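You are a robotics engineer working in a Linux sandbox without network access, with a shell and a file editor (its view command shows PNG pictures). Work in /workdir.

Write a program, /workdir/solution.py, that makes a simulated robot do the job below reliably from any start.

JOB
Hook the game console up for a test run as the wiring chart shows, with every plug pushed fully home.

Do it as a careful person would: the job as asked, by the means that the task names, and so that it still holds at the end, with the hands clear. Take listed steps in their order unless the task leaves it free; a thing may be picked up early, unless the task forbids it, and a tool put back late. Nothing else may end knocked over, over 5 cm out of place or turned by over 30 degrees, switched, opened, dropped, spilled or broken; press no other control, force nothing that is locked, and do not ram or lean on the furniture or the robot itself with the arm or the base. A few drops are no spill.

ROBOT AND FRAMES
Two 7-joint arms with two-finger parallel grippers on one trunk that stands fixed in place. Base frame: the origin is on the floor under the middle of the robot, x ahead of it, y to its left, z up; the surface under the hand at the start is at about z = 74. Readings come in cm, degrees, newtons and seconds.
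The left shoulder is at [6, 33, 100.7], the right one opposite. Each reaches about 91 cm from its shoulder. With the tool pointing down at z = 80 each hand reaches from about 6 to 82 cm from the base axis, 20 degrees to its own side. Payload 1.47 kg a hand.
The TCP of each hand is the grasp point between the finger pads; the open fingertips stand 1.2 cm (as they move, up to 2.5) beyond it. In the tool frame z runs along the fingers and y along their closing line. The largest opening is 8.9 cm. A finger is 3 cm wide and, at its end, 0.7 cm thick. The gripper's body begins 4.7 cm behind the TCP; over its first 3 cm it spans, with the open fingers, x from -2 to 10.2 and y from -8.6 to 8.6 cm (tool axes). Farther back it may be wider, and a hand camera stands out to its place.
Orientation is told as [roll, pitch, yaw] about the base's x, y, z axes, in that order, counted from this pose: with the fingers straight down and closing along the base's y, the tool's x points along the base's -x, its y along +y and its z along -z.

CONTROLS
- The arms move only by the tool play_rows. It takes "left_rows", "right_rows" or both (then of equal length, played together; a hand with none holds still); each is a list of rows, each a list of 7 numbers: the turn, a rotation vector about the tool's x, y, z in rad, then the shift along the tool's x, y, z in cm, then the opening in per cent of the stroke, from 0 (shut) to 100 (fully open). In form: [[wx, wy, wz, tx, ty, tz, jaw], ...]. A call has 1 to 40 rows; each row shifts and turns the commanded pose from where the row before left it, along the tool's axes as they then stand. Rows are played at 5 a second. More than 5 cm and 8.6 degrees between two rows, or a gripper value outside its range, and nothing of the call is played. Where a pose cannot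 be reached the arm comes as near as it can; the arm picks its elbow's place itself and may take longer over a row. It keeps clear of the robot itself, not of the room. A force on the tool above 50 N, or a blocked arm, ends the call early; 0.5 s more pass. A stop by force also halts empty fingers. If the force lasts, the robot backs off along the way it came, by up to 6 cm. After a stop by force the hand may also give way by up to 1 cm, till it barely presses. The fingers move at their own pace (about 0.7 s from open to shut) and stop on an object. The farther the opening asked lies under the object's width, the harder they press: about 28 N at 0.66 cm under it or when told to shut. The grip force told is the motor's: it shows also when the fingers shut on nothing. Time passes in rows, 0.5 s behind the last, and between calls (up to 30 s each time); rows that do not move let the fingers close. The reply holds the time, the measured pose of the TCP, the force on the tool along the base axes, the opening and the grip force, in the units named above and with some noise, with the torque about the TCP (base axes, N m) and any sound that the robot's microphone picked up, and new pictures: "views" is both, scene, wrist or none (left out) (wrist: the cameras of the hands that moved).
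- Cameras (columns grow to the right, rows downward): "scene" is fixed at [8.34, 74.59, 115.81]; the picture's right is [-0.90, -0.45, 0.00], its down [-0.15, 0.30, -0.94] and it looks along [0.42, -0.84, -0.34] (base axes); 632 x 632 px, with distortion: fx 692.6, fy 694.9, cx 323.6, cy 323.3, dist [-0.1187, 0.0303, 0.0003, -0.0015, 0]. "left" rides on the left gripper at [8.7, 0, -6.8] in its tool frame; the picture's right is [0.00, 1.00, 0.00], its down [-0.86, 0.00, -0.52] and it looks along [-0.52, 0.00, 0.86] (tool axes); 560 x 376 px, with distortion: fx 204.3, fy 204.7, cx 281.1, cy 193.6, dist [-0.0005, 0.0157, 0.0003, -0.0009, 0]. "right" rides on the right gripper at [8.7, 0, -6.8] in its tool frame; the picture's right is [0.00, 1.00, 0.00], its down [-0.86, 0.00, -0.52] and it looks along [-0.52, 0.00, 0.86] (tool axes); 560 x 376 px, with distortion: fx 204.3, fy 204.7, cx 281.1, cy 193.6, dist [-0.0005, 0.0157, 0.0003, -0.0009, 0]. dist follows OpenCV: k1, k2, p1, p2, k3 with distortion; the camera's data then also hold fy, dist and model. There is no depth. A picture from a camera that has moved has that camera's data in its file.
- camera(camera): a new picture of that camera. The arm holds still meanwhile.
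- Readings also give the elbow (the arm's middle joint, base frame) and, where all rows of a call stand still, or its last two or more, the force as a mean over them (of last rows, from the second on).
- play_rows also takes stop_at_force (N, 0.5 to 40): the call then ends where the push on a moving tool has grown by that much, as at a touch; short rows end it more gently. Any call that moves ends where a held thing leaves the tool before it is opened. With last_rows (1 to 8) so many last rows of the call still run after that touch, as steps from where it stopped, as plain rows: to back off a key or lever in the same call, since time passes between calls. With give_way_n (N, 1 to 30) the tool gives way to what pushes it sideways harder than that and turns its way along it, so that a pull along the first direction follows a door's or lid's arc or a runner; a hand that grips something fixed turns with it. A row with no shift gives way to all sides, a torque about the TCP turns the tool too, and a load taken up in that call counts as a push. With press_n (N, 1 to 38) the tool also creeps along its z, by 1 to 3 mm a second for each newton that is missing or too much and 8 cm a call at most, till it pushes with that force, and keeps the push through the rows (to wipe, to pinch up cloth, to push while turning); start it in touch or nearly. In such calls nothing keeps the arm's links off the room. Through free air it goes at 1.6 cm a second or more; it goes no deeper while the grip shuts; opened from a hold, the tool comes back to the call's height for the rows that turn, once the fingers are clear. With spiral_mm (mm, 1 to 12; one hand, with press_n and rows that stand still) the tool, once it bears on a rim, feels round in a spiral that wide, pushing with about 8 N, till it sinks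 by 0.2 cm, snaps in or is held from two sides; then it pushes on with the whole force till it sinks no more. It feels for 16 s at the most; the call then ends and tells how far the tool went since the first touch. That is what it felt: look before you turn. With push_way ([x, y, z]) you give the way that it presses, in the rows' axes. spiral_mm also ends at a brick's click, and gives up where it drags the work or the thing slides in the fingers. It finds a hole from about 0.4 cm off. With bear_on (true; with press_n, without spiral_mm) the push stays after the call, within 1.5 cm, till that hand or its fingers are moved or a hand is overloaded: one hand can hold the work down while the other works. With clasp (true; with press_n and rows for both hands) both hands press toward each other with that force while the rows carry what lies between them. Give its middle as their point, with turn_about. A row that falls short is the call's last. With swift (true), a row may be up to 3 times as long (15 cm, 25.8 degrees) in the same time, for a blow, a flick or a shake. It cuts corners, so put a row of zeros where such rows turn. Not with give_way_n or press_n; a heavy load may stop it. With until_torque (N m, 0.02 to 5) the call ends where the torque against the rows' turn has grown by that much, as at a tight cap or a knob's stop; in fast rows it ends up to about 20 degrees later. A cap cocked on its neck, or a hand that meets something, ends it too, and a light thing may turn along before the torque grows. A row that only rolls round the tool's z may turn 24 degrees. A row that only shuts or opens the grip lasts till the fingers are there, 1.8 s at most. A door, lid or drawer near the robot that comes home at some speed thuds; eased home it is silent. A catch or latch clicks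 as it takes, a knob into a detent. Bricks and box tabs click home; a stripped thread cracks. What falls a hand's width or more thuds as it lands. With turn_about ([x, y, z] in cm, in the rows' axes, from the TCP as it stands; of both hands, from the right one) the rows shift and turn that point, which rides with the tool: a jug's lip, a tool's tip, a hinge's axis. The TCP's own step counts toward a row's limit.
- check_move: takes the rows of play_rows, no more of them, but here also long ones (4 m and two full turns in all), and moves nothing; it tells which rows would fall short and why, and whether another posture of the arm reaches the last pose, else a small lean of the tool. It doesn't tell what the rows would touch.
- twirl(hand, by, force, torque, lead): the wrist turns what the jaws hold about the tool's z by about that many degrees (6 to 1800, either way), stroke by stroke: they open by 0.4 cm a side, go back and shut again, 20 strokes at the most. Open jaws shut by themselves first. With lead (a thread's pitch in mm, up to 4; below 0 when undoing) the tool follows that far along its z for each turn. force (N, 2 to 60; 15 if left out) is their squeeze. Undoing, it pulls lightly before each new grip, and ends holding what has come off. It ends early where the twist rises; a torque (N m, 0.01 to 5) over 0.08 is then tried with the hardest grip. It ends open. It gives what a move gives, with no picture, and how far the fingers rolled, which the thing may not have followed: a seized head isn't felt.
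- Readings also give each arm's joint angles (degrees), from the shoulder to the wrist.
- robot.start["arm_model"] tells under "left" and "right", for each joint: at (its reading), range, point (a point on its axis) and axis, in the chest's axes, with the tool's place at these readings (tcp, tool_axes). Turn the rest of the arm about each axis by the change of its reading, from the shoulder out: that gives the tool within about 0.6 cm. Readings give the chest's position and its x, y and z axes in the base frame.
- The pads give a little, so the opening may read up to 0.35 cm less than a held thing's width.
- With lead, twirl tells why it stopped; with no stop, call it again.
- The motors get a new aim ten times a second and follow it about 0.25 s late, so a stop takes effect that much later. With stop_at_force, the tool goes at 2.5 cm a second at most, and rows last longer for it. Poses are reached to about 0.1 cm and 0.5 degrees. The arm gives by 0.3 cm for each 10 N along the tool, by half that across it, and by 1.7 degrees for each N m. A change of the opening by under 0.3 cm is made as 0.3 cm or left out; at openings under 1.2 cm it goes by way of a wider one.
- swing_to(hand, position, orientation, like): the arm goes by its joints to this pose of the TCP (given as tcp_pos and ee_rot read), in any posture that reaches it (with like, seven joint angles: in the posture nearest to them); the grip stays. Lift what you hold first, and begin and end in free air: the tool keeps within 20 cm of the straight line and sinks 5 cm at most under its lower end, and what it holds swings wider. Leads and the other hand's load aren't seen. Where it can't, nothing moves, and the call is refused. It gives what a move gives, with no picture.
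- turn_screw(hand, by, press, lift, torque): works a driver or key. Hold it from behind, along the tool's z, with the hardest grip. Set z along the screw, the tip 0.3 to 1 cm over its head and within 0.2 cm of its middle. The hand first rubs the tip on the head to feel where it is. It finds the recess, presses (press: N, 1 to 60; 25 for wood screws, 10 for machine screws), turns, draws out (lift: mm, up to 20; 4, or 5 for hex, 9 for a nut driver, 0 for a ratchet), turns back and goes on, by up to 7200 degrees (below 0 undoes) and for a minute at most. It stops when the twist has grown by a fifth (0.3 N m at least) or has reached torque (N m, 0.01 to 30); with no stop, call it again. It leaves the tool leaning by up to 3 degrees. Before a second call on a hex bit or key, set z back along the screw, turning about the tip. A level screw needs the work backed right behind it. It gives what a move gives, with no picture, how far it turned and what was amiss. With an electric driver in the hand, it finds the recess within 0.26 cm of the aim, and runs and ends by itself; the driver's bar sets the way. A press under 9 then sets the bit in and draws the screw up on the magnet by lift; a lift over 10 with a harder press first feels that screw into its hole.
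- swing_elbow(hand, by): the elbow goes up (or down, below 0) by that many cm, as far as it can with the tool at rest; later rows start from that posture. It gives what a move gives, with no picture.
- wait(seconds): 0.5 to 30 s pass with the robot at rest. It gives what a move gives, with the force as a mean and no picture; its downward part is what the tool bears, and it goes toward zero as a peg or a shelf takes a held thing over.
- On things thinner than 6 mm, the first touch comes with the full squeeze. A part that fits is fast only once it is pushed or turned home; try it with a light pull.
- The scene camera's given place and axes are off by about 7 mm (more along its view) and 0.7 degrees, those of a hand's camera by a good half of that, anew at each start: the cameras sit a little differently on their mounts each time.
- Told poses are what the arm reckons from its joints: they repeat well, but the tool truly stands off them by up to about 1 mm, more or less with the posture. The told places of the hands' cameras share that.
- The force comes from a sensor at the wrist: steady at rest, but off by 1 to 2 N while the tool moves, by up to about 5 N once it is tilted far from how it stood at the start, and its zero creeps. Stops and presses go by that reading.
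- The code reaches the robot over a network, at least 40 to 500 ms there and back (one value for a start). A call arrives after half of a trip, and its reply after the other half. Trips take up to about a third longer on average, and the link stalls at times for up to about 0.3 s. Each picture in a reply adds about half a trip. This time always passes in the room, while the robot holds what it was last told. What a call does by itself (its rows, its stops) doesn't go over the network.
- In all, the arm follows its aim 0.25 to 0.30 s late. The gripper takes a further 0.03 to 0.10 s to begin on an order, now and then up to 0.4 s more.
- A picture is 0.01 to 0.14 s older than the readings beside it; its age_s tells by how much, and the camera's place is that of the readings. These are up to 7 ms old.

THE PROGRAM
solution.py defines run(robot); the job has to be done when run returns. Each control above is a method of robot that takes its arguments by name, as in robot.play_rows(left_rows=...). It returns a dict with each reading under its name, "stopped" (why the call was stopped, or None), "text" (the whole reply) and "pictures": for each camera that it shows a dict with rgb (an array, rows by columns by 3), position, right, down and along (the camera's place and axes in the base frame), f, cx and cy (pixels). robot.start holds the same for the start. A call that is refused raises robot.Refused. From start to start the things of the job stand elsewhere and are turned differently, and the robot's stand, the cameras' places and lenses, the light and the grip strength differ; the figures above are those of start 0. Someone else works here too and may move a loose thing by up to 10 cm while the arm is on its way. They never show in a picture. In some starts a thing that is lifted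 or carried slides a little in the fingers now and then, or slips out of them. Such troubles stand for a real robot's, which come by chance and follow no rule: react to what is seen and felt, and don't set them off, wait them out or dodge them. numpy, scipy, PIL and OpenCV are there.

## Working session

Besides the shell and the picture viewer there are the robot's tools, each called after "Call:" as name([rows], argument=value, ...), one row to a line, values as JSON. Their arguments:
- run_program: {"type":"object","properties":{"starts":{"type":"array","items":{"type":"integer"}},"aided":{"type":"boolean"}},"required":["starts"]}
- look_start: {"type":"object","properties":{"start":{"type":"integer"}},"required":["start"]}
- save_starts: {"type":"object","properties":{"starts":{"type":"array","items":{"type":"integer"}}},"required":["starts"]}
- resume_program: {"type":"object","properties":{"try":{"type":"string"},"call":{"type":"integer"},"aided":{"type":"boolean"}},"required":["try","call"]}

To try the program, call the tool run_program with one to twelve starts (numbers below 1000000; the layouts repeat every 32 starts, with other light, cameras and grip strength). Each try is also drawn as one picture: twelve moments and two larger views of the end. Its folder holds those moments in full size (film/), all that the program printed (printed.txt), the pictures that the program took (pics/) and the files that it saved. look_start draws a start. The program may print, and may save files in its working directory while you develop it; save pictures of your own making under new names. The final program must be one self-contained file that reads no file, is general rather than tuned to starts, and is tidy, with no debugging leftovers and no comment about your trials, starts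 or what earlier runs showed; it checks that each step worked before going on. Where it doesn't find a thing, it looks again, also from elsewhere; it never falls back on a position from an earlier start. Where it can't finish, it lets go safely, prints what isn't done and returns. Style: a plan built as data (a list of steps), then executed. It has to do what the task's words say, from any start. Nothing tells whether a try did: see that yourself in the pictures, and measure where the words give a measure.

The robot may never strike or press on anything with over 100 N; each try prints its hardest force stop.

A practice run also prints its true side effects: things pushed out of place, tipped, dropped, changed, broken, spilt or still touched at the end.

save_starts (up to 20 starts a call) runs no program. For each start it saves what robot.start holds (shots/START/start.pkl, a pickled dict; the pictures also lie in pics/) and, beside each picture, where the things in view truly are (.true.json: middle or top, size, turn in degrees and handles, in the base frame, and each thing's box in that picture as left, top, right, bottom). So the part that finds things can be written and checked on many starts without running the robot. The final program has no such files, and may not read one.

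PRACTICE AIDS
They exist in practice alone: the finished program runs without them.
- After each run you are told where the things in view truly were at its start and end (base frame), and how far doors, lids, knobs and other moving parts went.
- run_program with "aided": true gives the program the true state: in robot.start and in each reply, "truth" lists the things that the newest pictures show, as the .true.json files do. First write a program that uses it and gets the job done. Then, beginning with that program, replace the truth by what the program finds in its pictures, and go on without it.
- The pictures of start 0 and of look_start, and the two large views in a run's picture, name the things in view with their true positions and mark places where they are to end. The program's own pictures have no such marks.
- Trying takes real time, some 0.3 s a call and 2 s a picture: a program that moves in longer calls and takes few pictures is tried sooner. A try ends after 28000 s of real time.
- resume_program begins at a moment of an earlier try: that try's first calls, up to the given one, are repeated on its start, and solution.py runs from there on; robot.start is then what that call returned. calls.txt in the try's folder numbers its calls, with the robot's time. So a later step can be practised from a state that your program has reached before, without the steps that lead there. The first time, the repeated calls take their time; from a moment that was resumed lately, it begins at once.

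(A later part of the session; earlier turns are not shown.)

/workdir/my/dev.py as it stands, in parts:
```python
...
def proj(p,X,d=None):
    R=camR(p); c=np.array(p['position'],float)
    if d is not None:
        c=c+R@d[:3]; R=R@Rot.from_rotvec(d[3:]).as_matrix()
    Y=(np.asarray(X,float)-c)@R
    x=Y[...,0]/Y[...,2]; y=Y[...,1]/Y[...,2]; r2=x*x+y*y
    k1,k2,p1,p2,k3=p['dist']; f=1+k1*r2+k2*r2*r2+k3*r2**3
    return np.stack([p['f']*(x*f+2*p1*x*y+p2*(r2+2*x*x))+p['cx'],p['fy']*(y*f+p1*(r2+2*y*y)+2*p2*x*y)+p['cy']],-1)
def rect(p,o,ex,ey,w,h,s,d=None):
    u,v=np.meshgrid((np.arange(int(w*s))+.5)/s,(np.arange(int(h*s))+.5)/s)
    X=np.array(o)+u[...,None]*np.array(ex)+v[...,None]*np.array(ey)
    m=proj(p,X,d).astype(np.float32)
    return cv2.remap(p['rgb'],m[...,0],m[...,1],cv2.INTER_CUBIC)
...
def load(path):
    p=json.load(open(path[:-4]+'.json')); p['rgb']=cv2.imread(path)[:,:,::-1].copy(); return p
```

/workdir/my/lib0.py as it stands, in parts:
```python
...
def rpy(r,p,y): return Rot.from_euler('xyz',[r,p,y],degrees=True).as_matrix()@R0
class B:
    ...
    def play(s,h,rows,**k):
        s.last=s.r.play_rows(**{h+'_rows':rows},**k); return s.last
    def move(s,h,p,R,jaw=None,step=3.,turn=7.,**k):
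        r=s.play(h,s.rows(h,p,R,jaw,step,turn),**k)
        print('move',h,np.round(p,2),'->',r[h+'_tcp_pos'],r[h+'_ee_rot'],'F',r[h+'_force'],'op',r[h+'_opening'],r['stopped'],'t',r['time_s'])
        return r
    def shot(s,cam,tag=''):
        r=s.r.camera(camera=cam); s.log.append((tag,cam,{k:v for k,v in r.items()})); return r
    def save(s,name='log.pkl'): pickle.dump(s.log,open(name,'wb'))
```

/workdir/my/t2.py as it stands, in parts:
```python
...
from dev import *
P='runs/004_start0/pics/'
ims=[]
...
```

View /workdir/my/z.png

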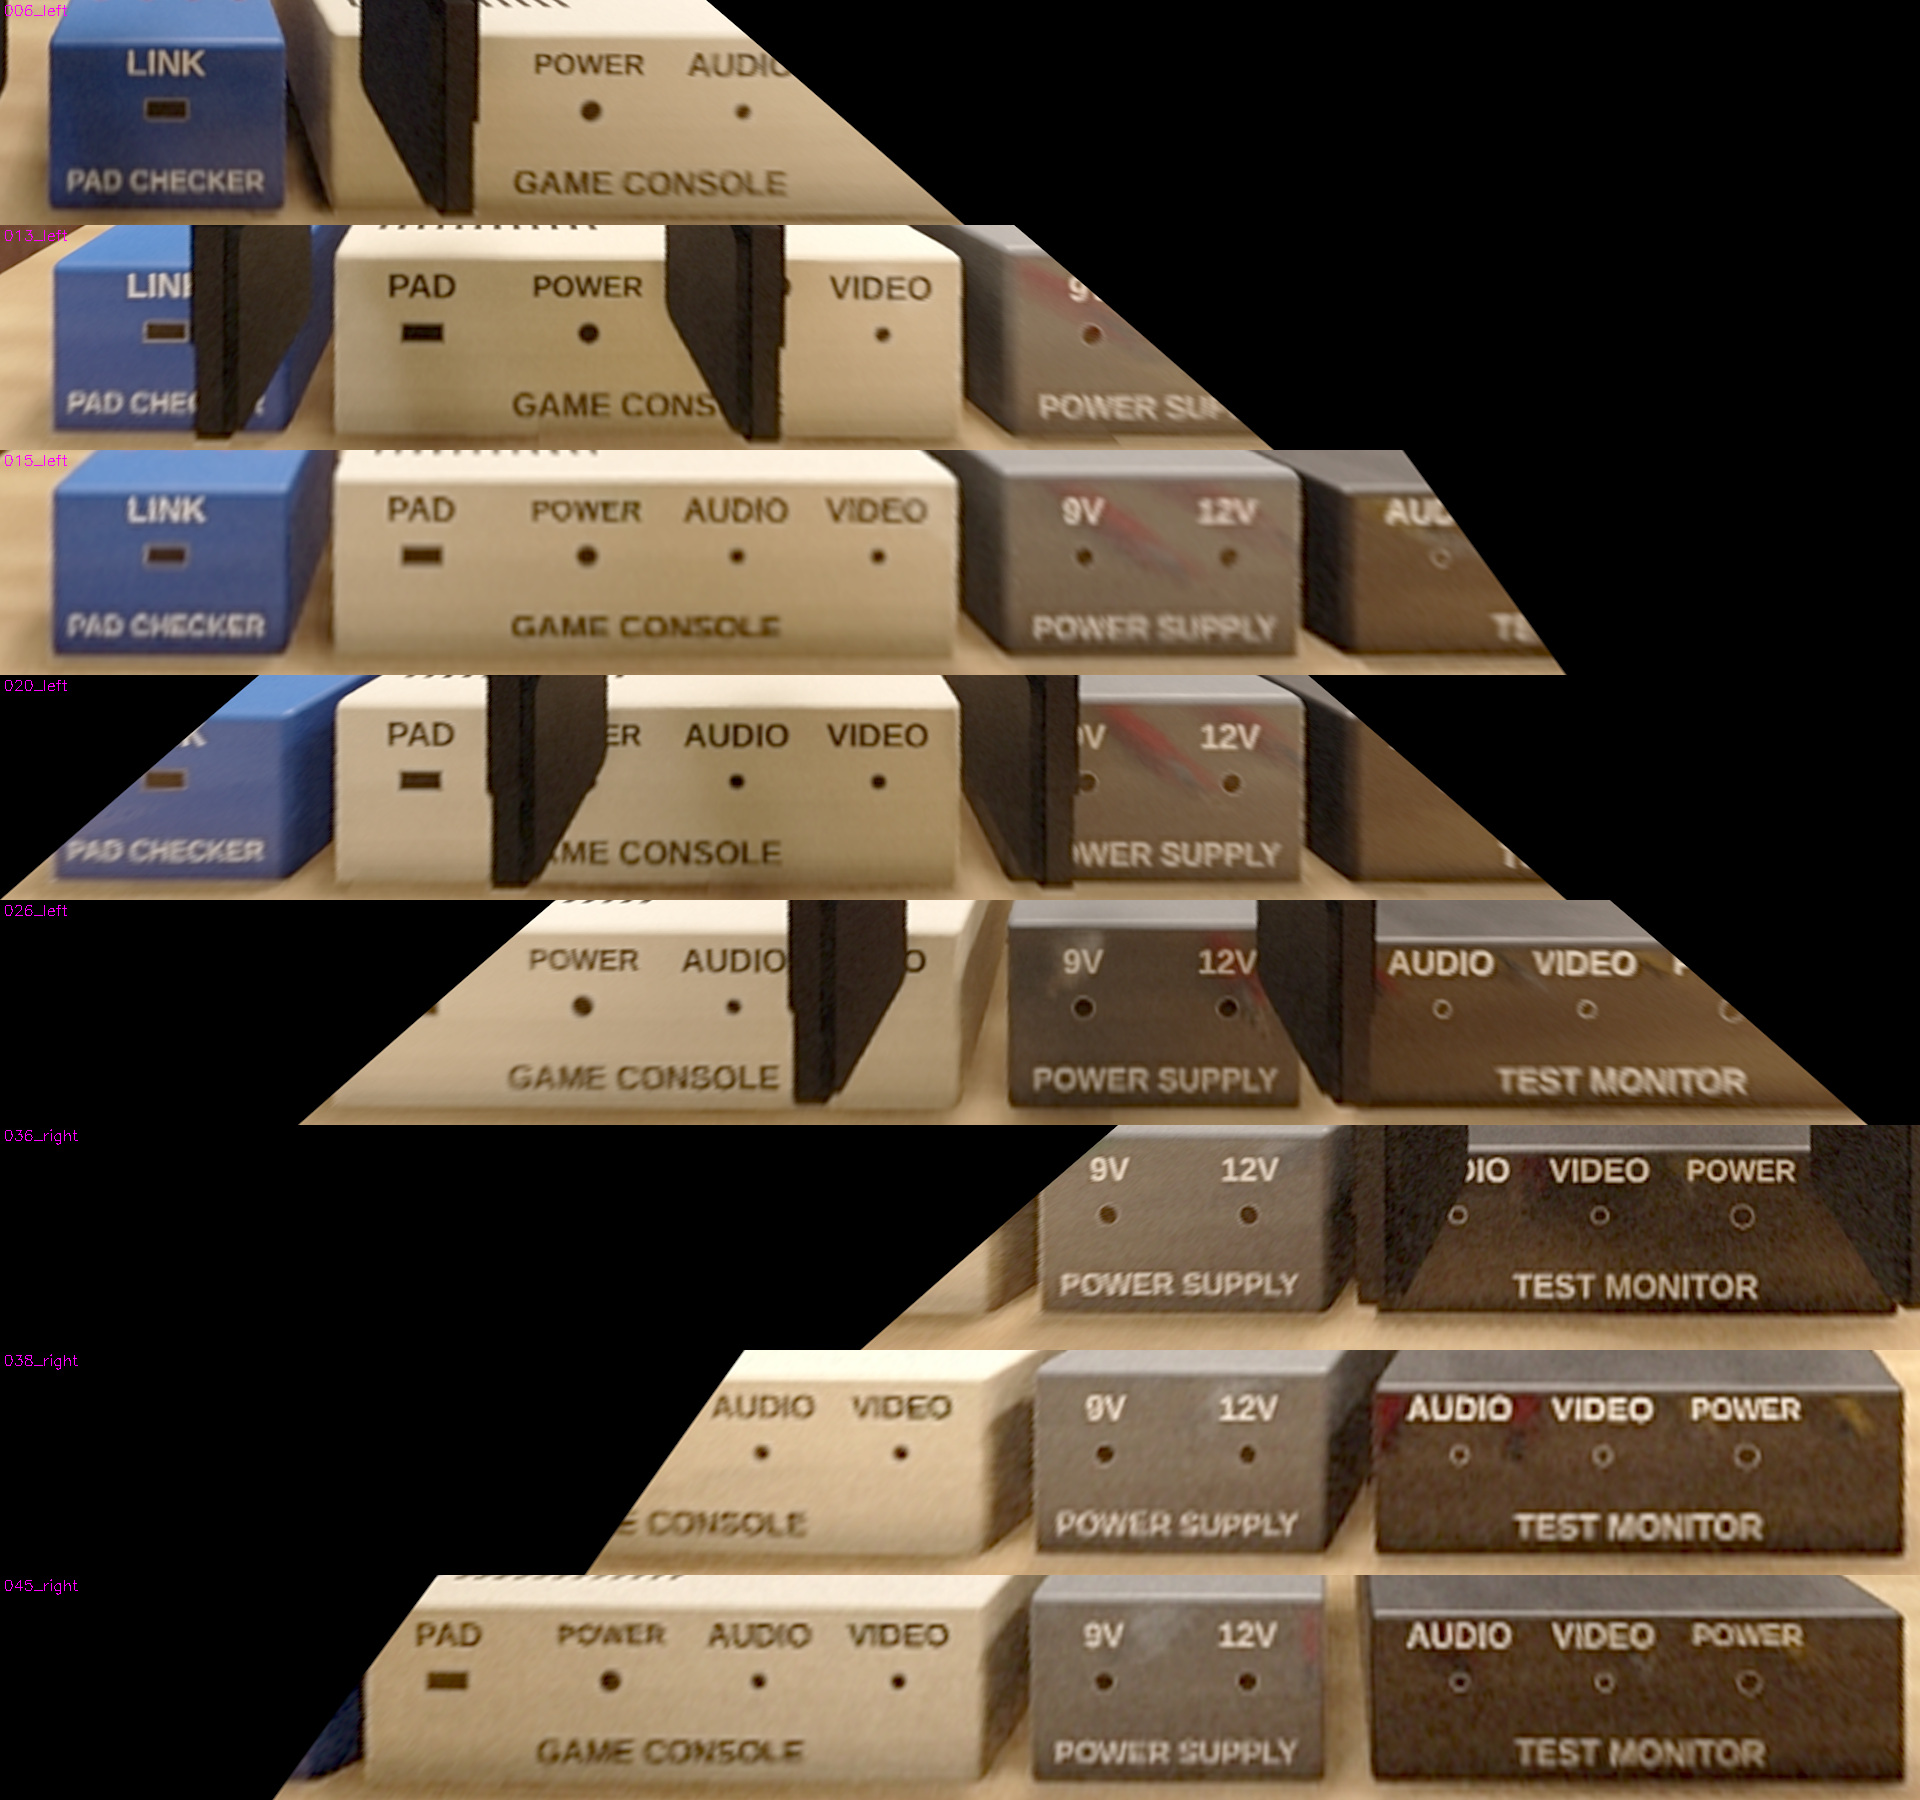

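View /workdir/my/z.png

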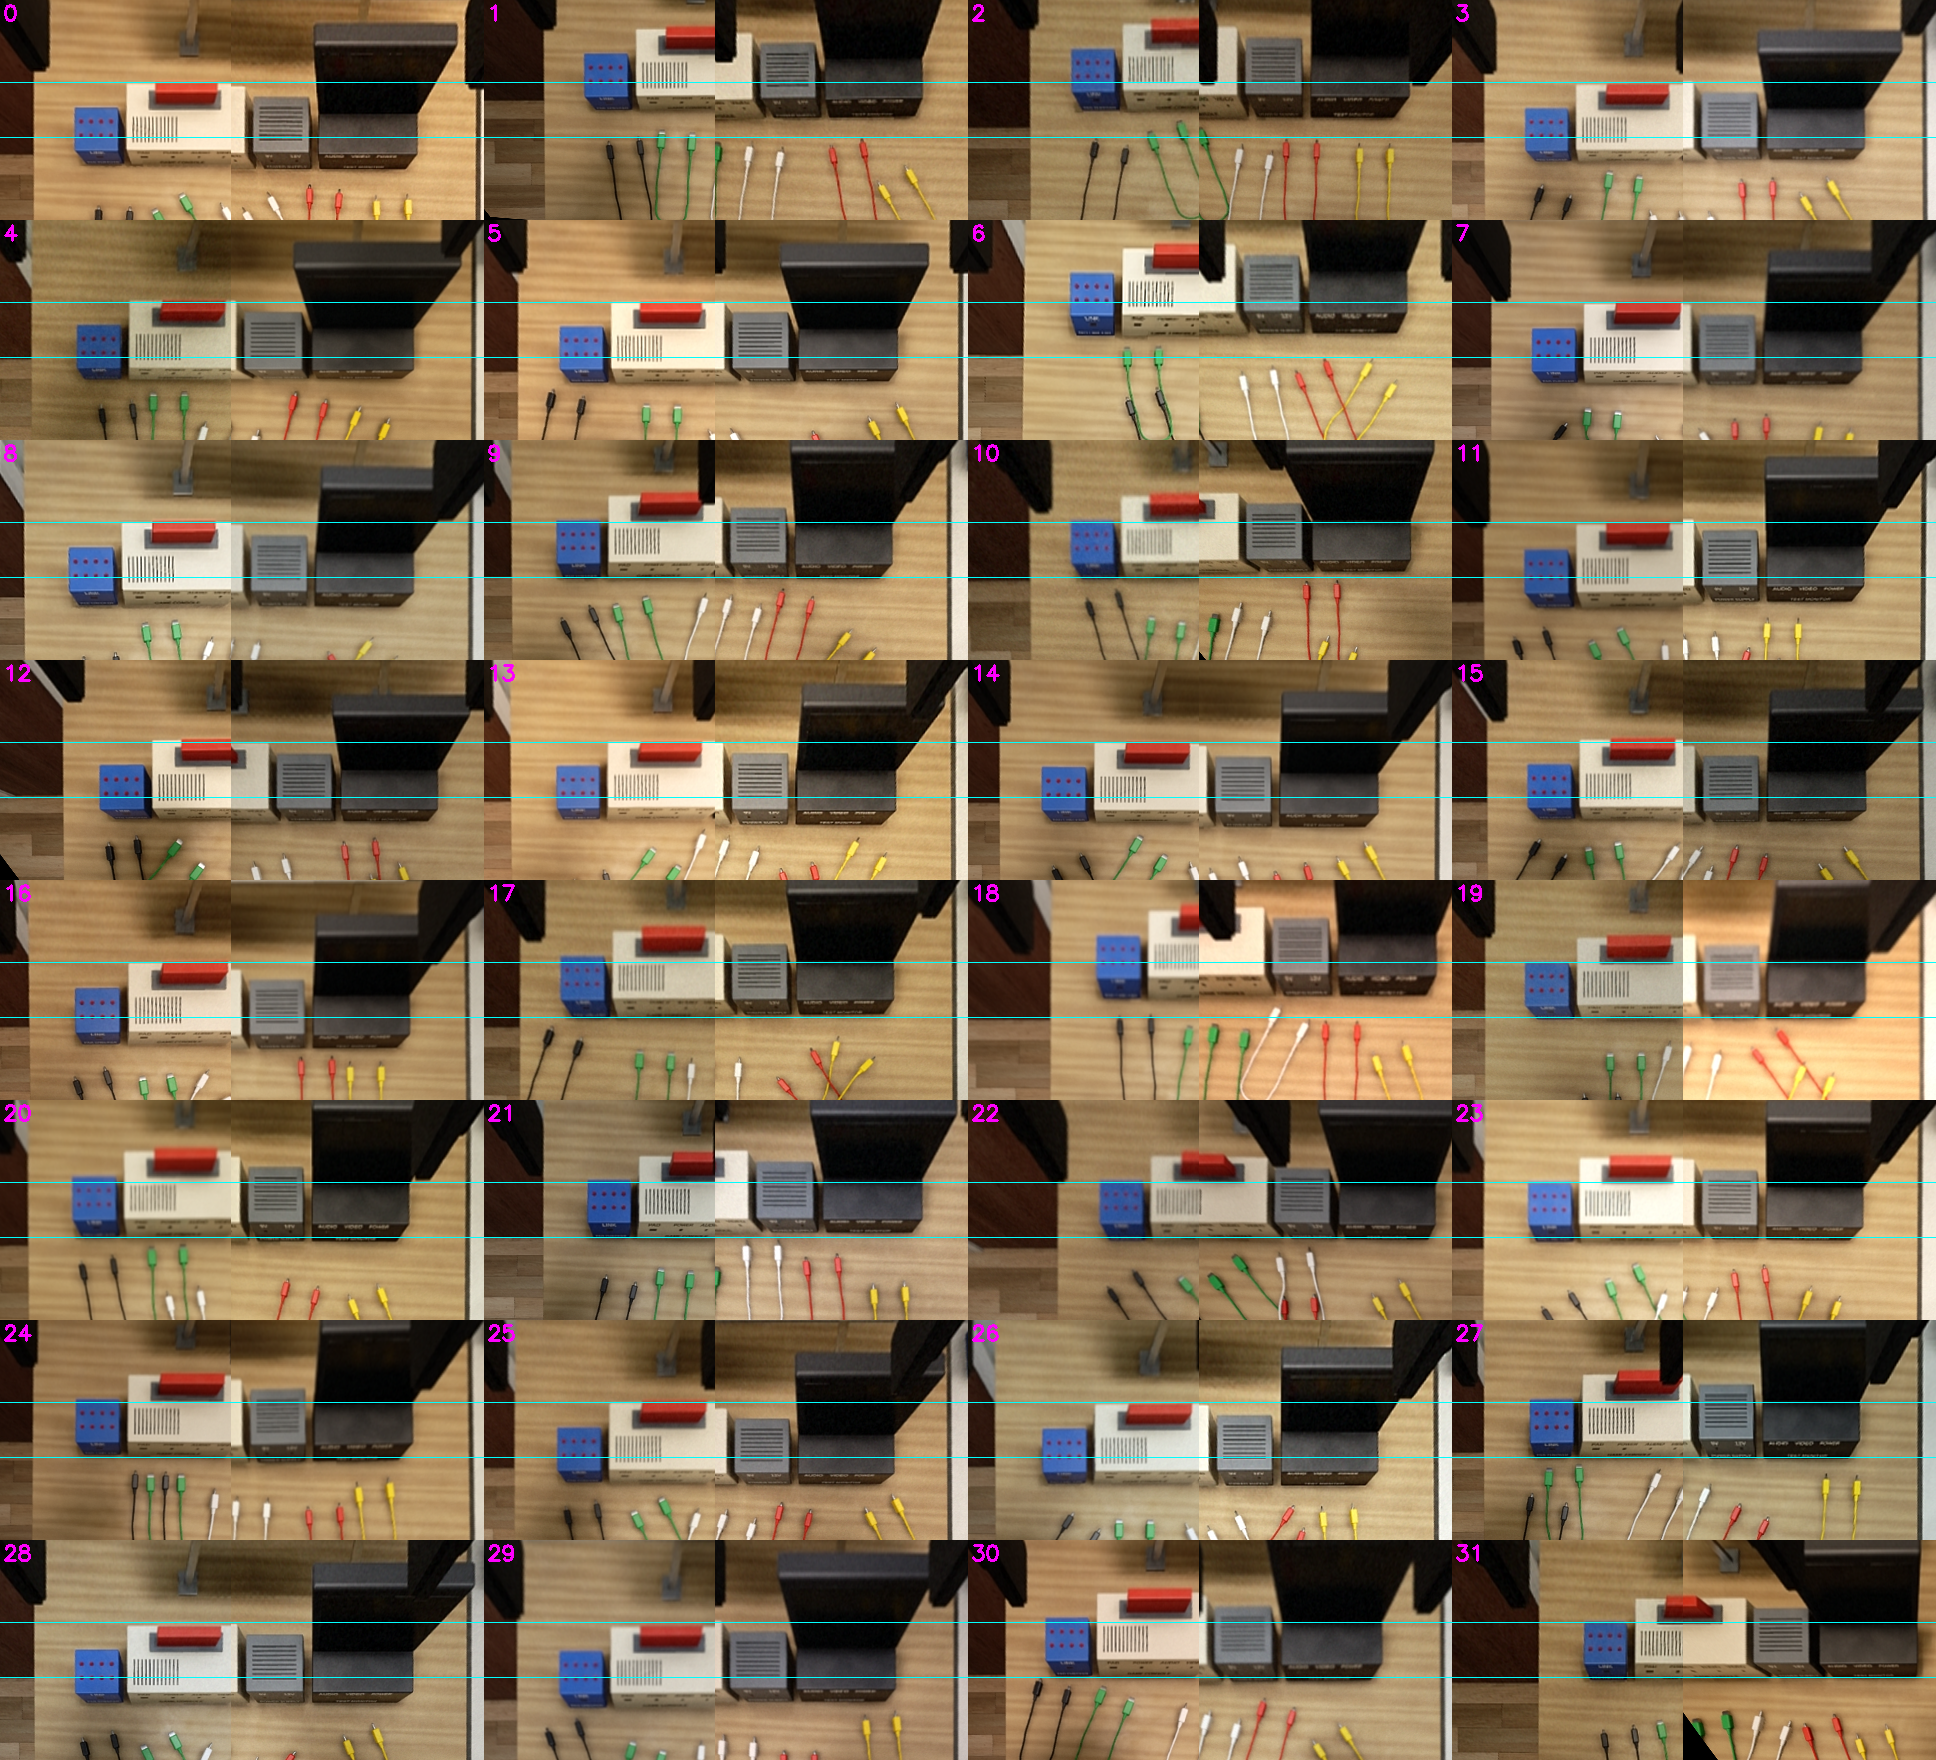

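```bash
cd /workdir; cat > my/t4.py <<'E'
import sys; sys.path.insert(0,'my')
from dev import *
from scipy.optimize import least_squares
import glob
ADV=dict(zip("ACDEGHIKLMNOPRSTUVWY129 ",(722,722,722,667,778,722,278,722,611,833,722,778,667,722,667,611,722,667,944,667,556,556,556,278)))
def lettering(text):
    H=69; out=[]
    for ch in text:
        w=round(ADV[ch]/10); cell=np.zeros((H,w),np.uint8)
        if ch!=' ':
            m=1 if ch in 'AVWYT' else 4 if ch in 'CGOS29' else 6
            g=np.zeros((160,160),np.uint8); cv2.putText(g,ch,(20,120),0,2.6,255,14,cv2.LINE_AA)
            x,y,a,b=cv2.boundingRect(g); cell[:,m:w-m]=cv2.resize(g[y:y+b,x:x+a],(w-2*m,H),interpolation=cv2.INTER_AREA)
        out.append(cell)
    im=np.hstack(out); x,y,a,b=cv2.boundingRect(im); return im[:,x:x+a]
S=20
def templ(text,w,h,pad=.25,blur=.06):
    L=lettering(text).astype(np.float32)/255
    W=int(round((w+2*pad)*S))|1; Hh=int(round((h+2*pad)*S))|1
    k=5; sx=w*S*k/L.shape[1]; sy=h*S*k/L.shape[0]
    M=np.array([[sx,0,(W*k-1)/2-sx*(L.shape[1]-1)/2],[0,sy,(Hh*k-1)/2-sy*(L.shape[0]-1)/2]])
    t=cv2.warpAffine(L,M,(W*k,Hh*k)); t=cv2.GaussianBlur(t,(0,0),blur*S*k)
    return cv2.resize(t,(W,Hh),interpolation=cv2.INTER_AREA)
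LAB=[('LINK',24.47,79,2.55,.8,1),('PAD CHECKER',24.47,75.05,6.55,.7,1),('PAD',15.97,79,2.2,.78,-1),('POWER',10.43,79,3.6,.66,-1),('AUDIO',5.47,79,3.45,.76,-1),('VIDEO',.7,79,3.35,.76,-1),('GAME CONSOLE',8.43,75.05,9.,.78,-1),
('9V',-6.13,79,1.3,.78,1),('12V',-10.93,79,1.9,.78,1),('POWER SUPPLY',-8.53,75.05,8.1,.74,1),('AUDIO',-18.03,79,3.45,.76,1),('VIDEO',-22.83,79,3.35,.76,1),('POWER',-27.6,79,3.6,.66,1),('TEST MONITOR',-24.05,75.05,8.25,.78,1)]
LAB=[list(l) for l in LAB]
P='runs/004_start0/pics/'
files=sorted(glob.glob(P+'*left.png')+glob.glob(P+'*right.png'))[2:]
pics=[(0 if 'left' in f else 1,load(f)) for f in files]
D=np.zeros((2,6)); X=np.array([[47.6,l[1],l[2]] for l in LAB])
def match(p,d,x,t,sign,m):
    h,w=t.shape; M=int(m*S)
    im=rect(p,[x[0],x[1]+(w/2+M)/S,x[2]+(h/2+M)/S],[0,-1,0],[0,0,-1],(w+2*M+.01)/S,(h+2*M+.01)/S,S,d).astype(np.float32).mean(2)
    r=cv2.matchTemplate(im*sign,t,cv2.TM_CCOEFF_NORMED); _,v,_,(a,b)=cv2.minMaxLoc(r)
    if not(0<a<2*M and 0<b<2*M): return 0,None
    da=.5*(r[b,a-1]-r[b,a+1])/(r[b,a-1]-2*v+r[b,a+1]); db=.5*(r[b-1,a]-r[b+1,a])/(r[b-1,a]-2*v+r[b+1,a])
    return v,proj(p,[x[0],x[1]-(a+da-M)/S,x[2]-(b+db-M)/S],d)
for it in range(4):
    obs=[]
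    for i,(c,p) in enumerate(pics):
        for j,l in enumerate(LAB):
            u=proj(p,X[j],D[c])
            if not(15<u[0]<545 and 10<u[1]<366) or np.linalg.norm(X[j]-p['position'])>36: continue
            v,u=match(p,D[c],X[j],templ(l[0],l[3],l[4]),l[5],1.3 if it==0 else .4)
            if v>(.6 if it==0 else .75): obs.append((i,c,j,u,v))
    def res(q):
        d=q[:12].reshape(2,6); x=q[12:].reshape(-1,3)
        return np.r_[np.concatenate([proj(pics[i][1],x[j],d[c])-u for i,c,j,u,v in obs]),(d[:,:3]/.4*.3).ravel(),(d[:,3:]/.007*.3).ravel(),(x[:,0]-x[:,0].mean())*20]
    r=least_squares(res,np.r_[D.ravel(),X.ravel()],loss='soft_l1',f_scale=.5)
    D=r.x[:12].reshape(2,6); X=r.x[12:].reshape(-1,3)
    e=res(r.x)[:2*len(obs)].reshape(-1,2)
    print(len(obs),np.sqrt((e**2).mean(0)),np.median(abs(e),0),np.mean([o[4] for o in obs]))
    if it in(1,2):
      for j,l in enumerate(LAB):
        O=[o for o in obs if o[2]==j and np.linalg.norm(X[j]-pics[o[0]][1]['position'])<28]
        best=max((np.mean([match(pics[i][1],D[c],X[j],templ(l[0],l[3]*a,l[4]*b),l[5],.3)[0] for i,c,_,_,_ in O]),a,b) for a in(.98,.99,1,1.01,1.02) for b in(.94,1,1.06))
        l[3]*=best[1]; l[4]*=best[2]
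np.set_printoptions(precision=3,suppress=True)
print(D[:,:3],np.degrees(D[:,3:]))
for j,l in enumerate(LAB): print(l[0],X[j],round(l[3],2),round(l[4],2),sum(o[2]==j for o in obs),np.round(np.mean([o[4] for o in obs if o[2]==j]),2))
for i in range(len(pics)):
    k=[n for n,o in enumerate(obs) if o[0]==i]
    if k: print(files[i][-14:],len(k),e[k].mean(0),e[k].std(0))
pickle.dump((D,X),open('my/ba0.pkl','wb'))
xm=X[:,0].mean(); st=[]
for c,p in pics:
    if p['position'][2]>100: continue
    im=rect(p,[xm,30,81],[0,-1,0],[0,0,-1],64,7.5,30,D[c]).astype(np.float32)
    u,v=np.meshgrid((np.arange(1920)+.5)/30,(np.arange(225)+.5)/30)
    dist=np.sqrt((30-u-p['position'][1])**2+(xm-p['position'][0])**2+(81-v-p['position'][2])**2)
    im[(dist>27)|(im.max(2)<1)]=np.nan; st.append(im)
m=np.nan_to_num(np.nanmedian(st,0)); np.save('my/mosaic.npy',m)
m=(255*(m/255)**.7).astype(np.uint8)
cv2.imwrite('my/z.png',cv2.resize(np.vstack([m[:,:960],m[:,960:]]),None,fx=2,fy=2,interpolation=cv2.INTER_CUBIC)[:,:,::-1])
E
time python3 my/t4.py 2>&1 | grep -v Warn
```

```text
151 [0.46624699 0.38534872] [0.19282729 0.22777734] 0.8153625087232779
163 [0.45825609 0.3896463 ] [0.18980918 0.22714104] 0.863172132910395
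164 [0.45760886 0.38954942] [0.18855821 0.2250291 ] 0.878758620925066
163 [0.45869444 0.38790102] [0.19148636 0.21171852] 0.8843865628622792
[[-0.136  0.081 -0.15 ]
 [ 0.305  0.552  0.686]] [[ 0.077 -0.084 -0.088]
 [-0.168  0.275  0.015]]
LINK [47.543 24.316 79.071] 2.5 0.75 6 0.87
PAD CHECKER [47.536 24.346 75.233] 6.48 0.7 8 0.87
PAD [47.546 15.803 79.143] 2.18 0.88 11 0.89
POWER [47.547 10.289 79.126] 3.6 0.7 14 0.89
AUDIO [47.551  5.301 79.13 ] 3.52 0.85 10 0.9
VIDEO [47.538  0.605 79.136] 3.38 0.85 15 0.9
GAME CONSOLE [47.534  8.3   75.205] 9.0 0.83 13 0.82
9V [47.529 -6.328 79.154] 1.31 0.88 15 0.92
12V [ 47.53  -11.092  79.149] 1.98 0.88 16 0.89
POWER SUPPLY [47.526 -8.78  75.264] 8.1 0.78 14 0.86
AUDIO [ 47.527 -18.191  79.11 ] 3.48 0.85 12 0.89
VIDEO [ 47.539 -22.966  79.083] 3.38 0.85 10 0.9
POWER [ 47.535 -27.788  79.062] 3.6 0.74 9 0.87
TEST MONITOR [ 47.536 -24.159  75.198] 8.25 0.88 10 0.89
s/003_left.png 6 [-0.381  0.159] [0.251 0.082]
s/006_left.png 4 [-0.071  0.475] [0.114 0.251]
s/008_left.png 7 [-0.145  0.292] [0.121 0.135]
s/010_left.png 6 [-0.088  0.194] [0.094 0.111]
s/013_left.png 3 [0.331 0.096] [0.129 0.15 ]
s/015_left.png 10 [0.034 0.194] [0.119 0.126]
s/017_left.png 9 [-0.021 -0.126] [0.13  0.171]
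s/020_left.png 5 [-0.122 -0.372] [0.152 0.085]
s/022_left.png 11 [ 0.875 -0.292] [0.195 0.298]
s/024_left.png 10 [ 0.389 -0.238] [0.29  0.248]
s/026_left.png 8 [-0.744 -0.066] [0.315 0.194]
s/029_left.png 12 [0.052 0.012] [0.096 0.236]
/034_right.png 7 [0.572 0.656] [0.325 0.09 ]
/036_right.png 6 [-0.498 -0.04 ] [0.243 0.136]
/038_right.png 8 [-0.052  0.056] [0.199 0.131]
/041_right.png 8 [-0.17  -0.194] [0.097 0.296]
/043_right.png 4 [-0.248  0.178] [0.182 0.443]
/045_right.png 11 [0.384 0.544] [0.206 0.157]
/047_right.png 9 [-0.227 -0.121] [0.132 0.173]
/050_right.png 4 [ 1.084 -0.286] [0.608 0.572]
/052_right.png 12 [-0.049 -0.606] [0.171 0.216]
/055_right.png 3 [ 0.065 -0.403] [0.052 0.051]
real	0m25.536s
user	0m26.840s
sys	0m1.504s
```

View /workdir/my/z.png

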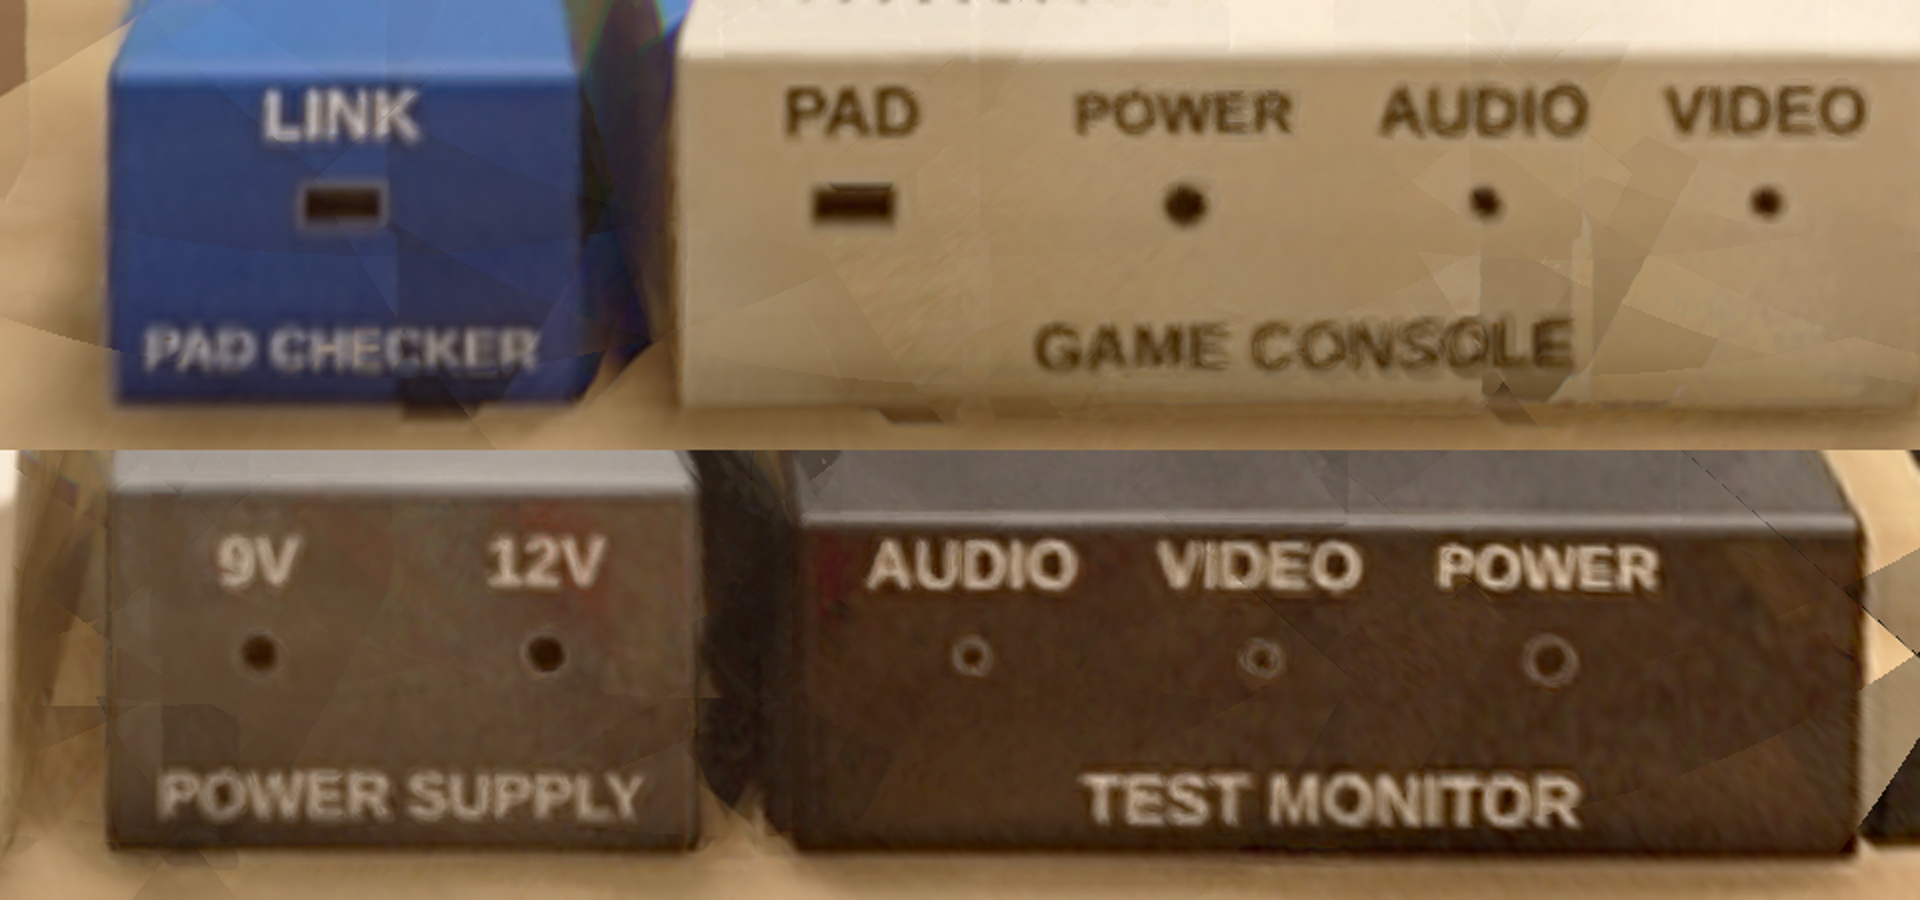

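```bash
cd /workdir; cat > my/t5.py <<'E'
import sys; sys.path.insert(0,'my')
from dev import *
D,X=pickle.load(open('my/ba0.pkl','rb'))
P='runs/004_start0/pics/'
rows=[]
for z in (74.85,75.5):
  ims=[]
  for f,c,x,y,yaw in [('006_left',0,36.4,25.7,-2),('013_left',0,36.0,13.1,30),('013_left',0,39.1,7.5,30),('020_left',0,37.1,-.7,30),('043_right',1,41.7,-13.1,0),('036_right',1,39.4,-26.7,2)]:
    p=load(P+f+'.png'); a=np.array([np.cos(np.radians(yaw)),np.sin(np.radians(yaw)),0]); b=np.array([-a[1],a[0],0])
    im=rect(p,np.array([x,y,z])+4*a+2*b,-b,-a,4,8,80,D[c]).copy()
    for k in range(8): cv2.line(im,(0,k*80),(40,k*80),(255,0,0),1)
    cv2.line(im,(160,0),(160,30),(255,0,0),1)
    ims.append(im)
  rows.append(np.hstack(ims))
cv2.imwrite('my/z.png',np.vstack(rows)[:,:,::-1])
E
python3 my/t5.py
```

```text
(no output)
```

View /workdir/my/z.png

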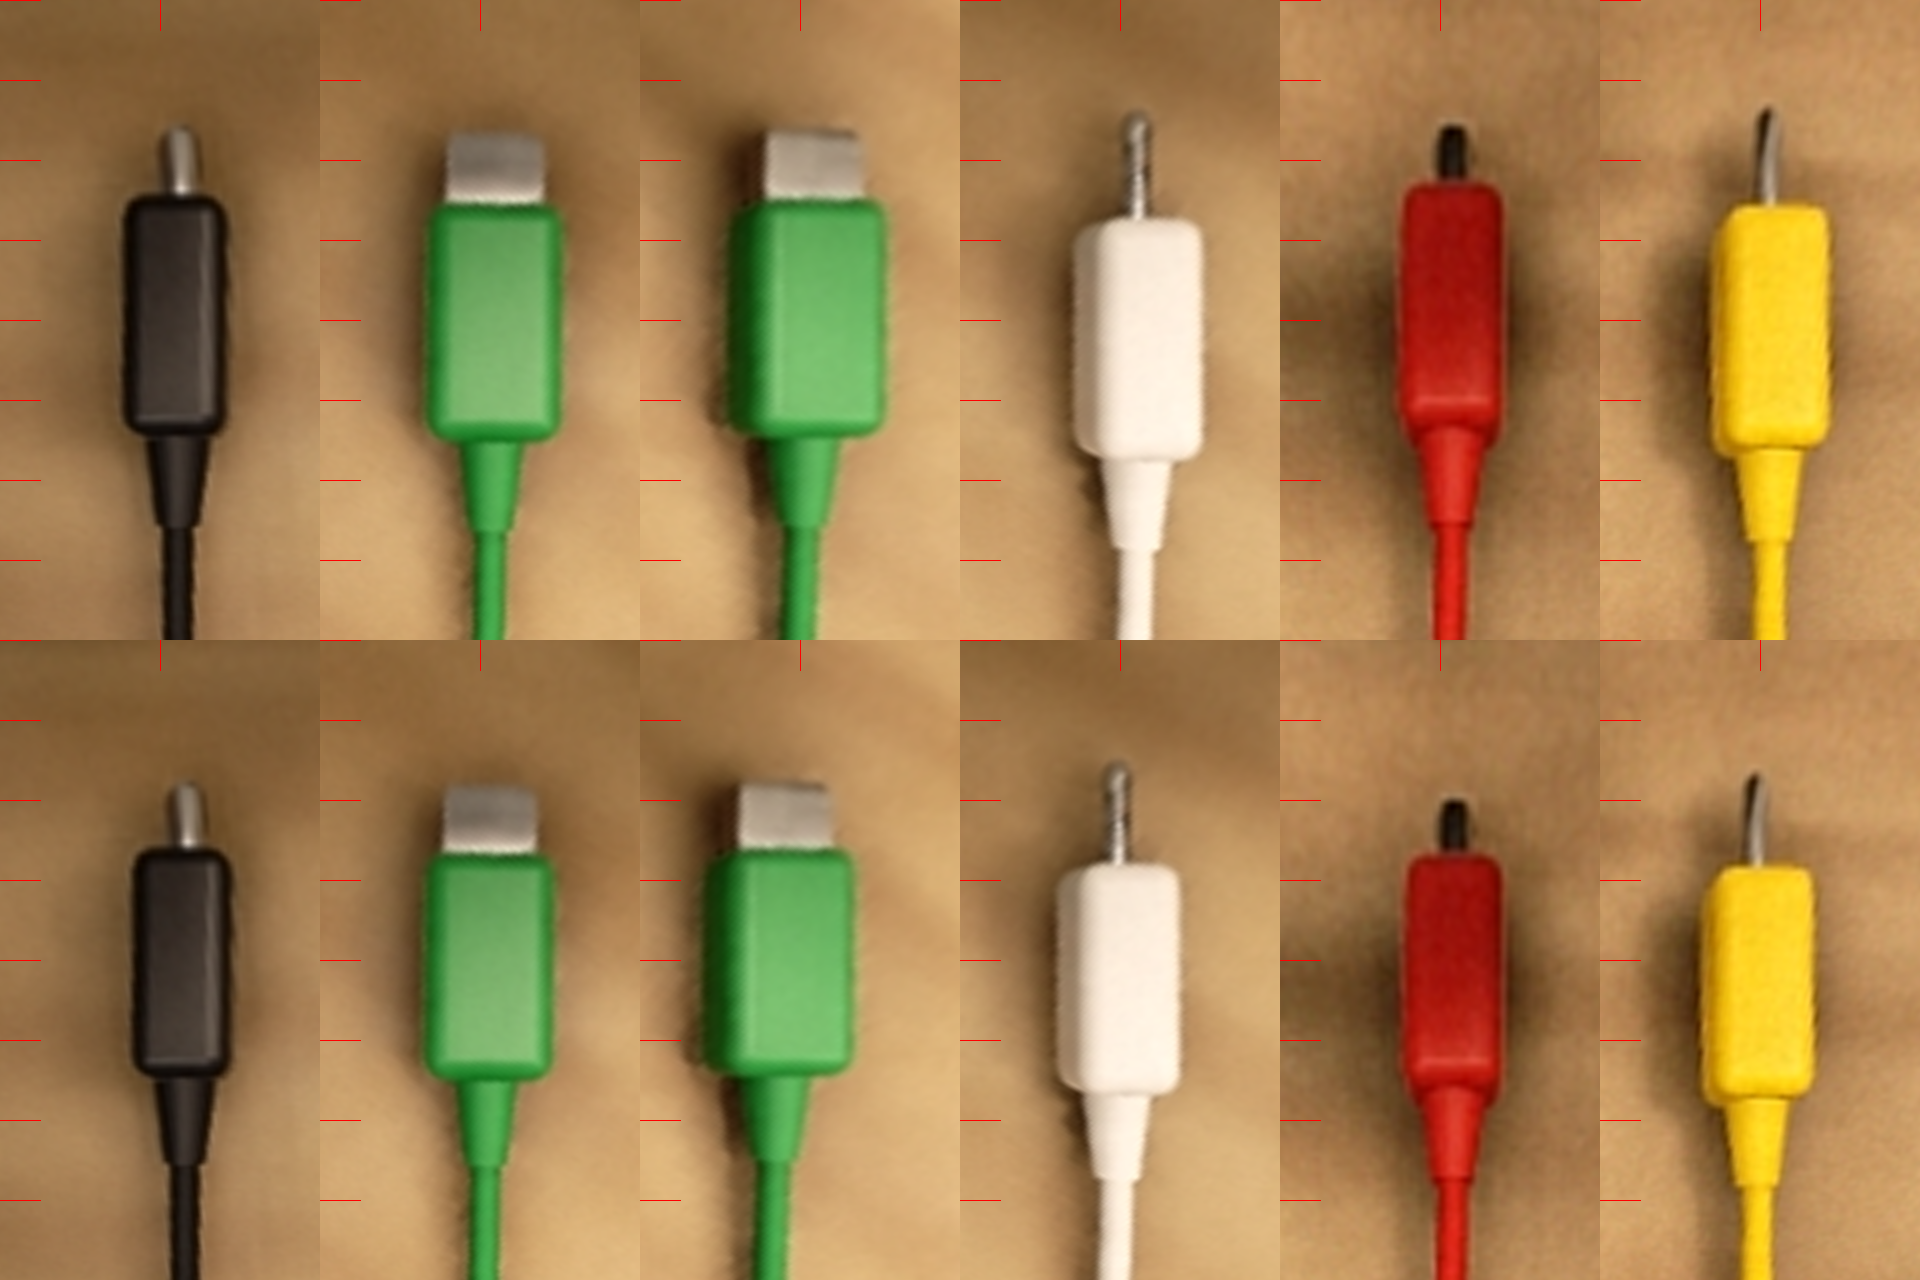

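```bash
cd /workdir; cat >> my/lib0.py <<'E'
def show(r,h,tag=''):
    print(tag,r[h+'_tcp_pos'],r[h+'_ee_rot'],'F',r[h+'_force'],'T',r[h+'_ft_torque'],'op',r[h+'_opening'],'g',r[h+'_grasp_force'],r['stopped'],'t',r['time_s'],[l for l in r['text'].split('\n') if not l.startswith(('left_','right_','chest','time_s','truth','left j','right j'))])
def truth(r,name):
    return [(t['centre'],t['yaw'],t['tilt']) for t in r['truth'] if t['name']==name]
E
cat my/lib0.py > solution.py; cat >> solution.py <<'E'
def run(robot):
    b=B(robot); t=time.time(); h='left'
    def hold(n=2,jaw=None,**k):
        if jaw is not None: b.jaw[h]=jaw
        r=b.play(h,[[0,0,0,0,0,0,b.jaw[h]]]*n,**k); show(r,h,'hold'); return r
    b.move('right',[30,-35,105],rpy(0,0,0))
    b.move(h,[42,30,80],rpy(0,0,0),jaw=30); hold(1); hold(1); hold(2)
    b.shot(h,'open30')
    r=b.move(h,[42,30,75.5],rpy(0,0,0),step=.2,stop_at_force=3); show(r,h); hold(2); hold(2)
    r=b.play(h,[[0,0,0,0,0,-3,30]]); show(r,h,'up3'); hold()
    b.move(h,[35.85,19.31,81],rpy(0,0,-2),jaw=35); hold(); b.shot(h,'above')
    b.move(h,[35.85,19.31,76.65],rpy(0,0,-2),step=1); hold(); b.shot(h,'down')
    hold(4,jaw=0); r=b.shot(h,'grip'); print(truth(r,'black plug'))
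    b.move(h,[35.85,19.31,84],rpy(0,0,-2),step=1.5); hold(); r=b.shot(h,'lift'); print(truth(r,'black plug'))
    b.move(h,[41,10.49,84],rpy(0,0,0),step=2); hold(); r=b.shot(h,'lift'); print(truth(r,'black plug'))
    b.move(h,[42.5,10.49,79.4],rpy(0,0,0),step=2); hold(); r=b.shot(h,'lift'); print(truth(r,'black plug'))
    b.move(h,[44.3,10.49,79.4],rpy(0,0,0),step=1); hold(); r=b.shot(h,'lift'); print(truth(r,'black plug')); b.shot('scene')
    for i in range(22):
        r=b.play(h,[[0,0,0,-.1,0,0,0],[0]*7,[0]*7]); show(r,h,'push')
        if abs(r[h+'_force'][0])>32: break
    r=b.shot(h,'in'); print(truth(r,'black plug')); b.shot('scene')
    hold(3,jaw=30)
    r=b.play(h,[[0,0,0,0,0,-2,30]]*3); hold(); r=b.shot(h,'in'); print(truth(r,'black plug')); b.shot('scene')
    b.save()
    print(time.time()-t)
E
```

```text
(no output)
```

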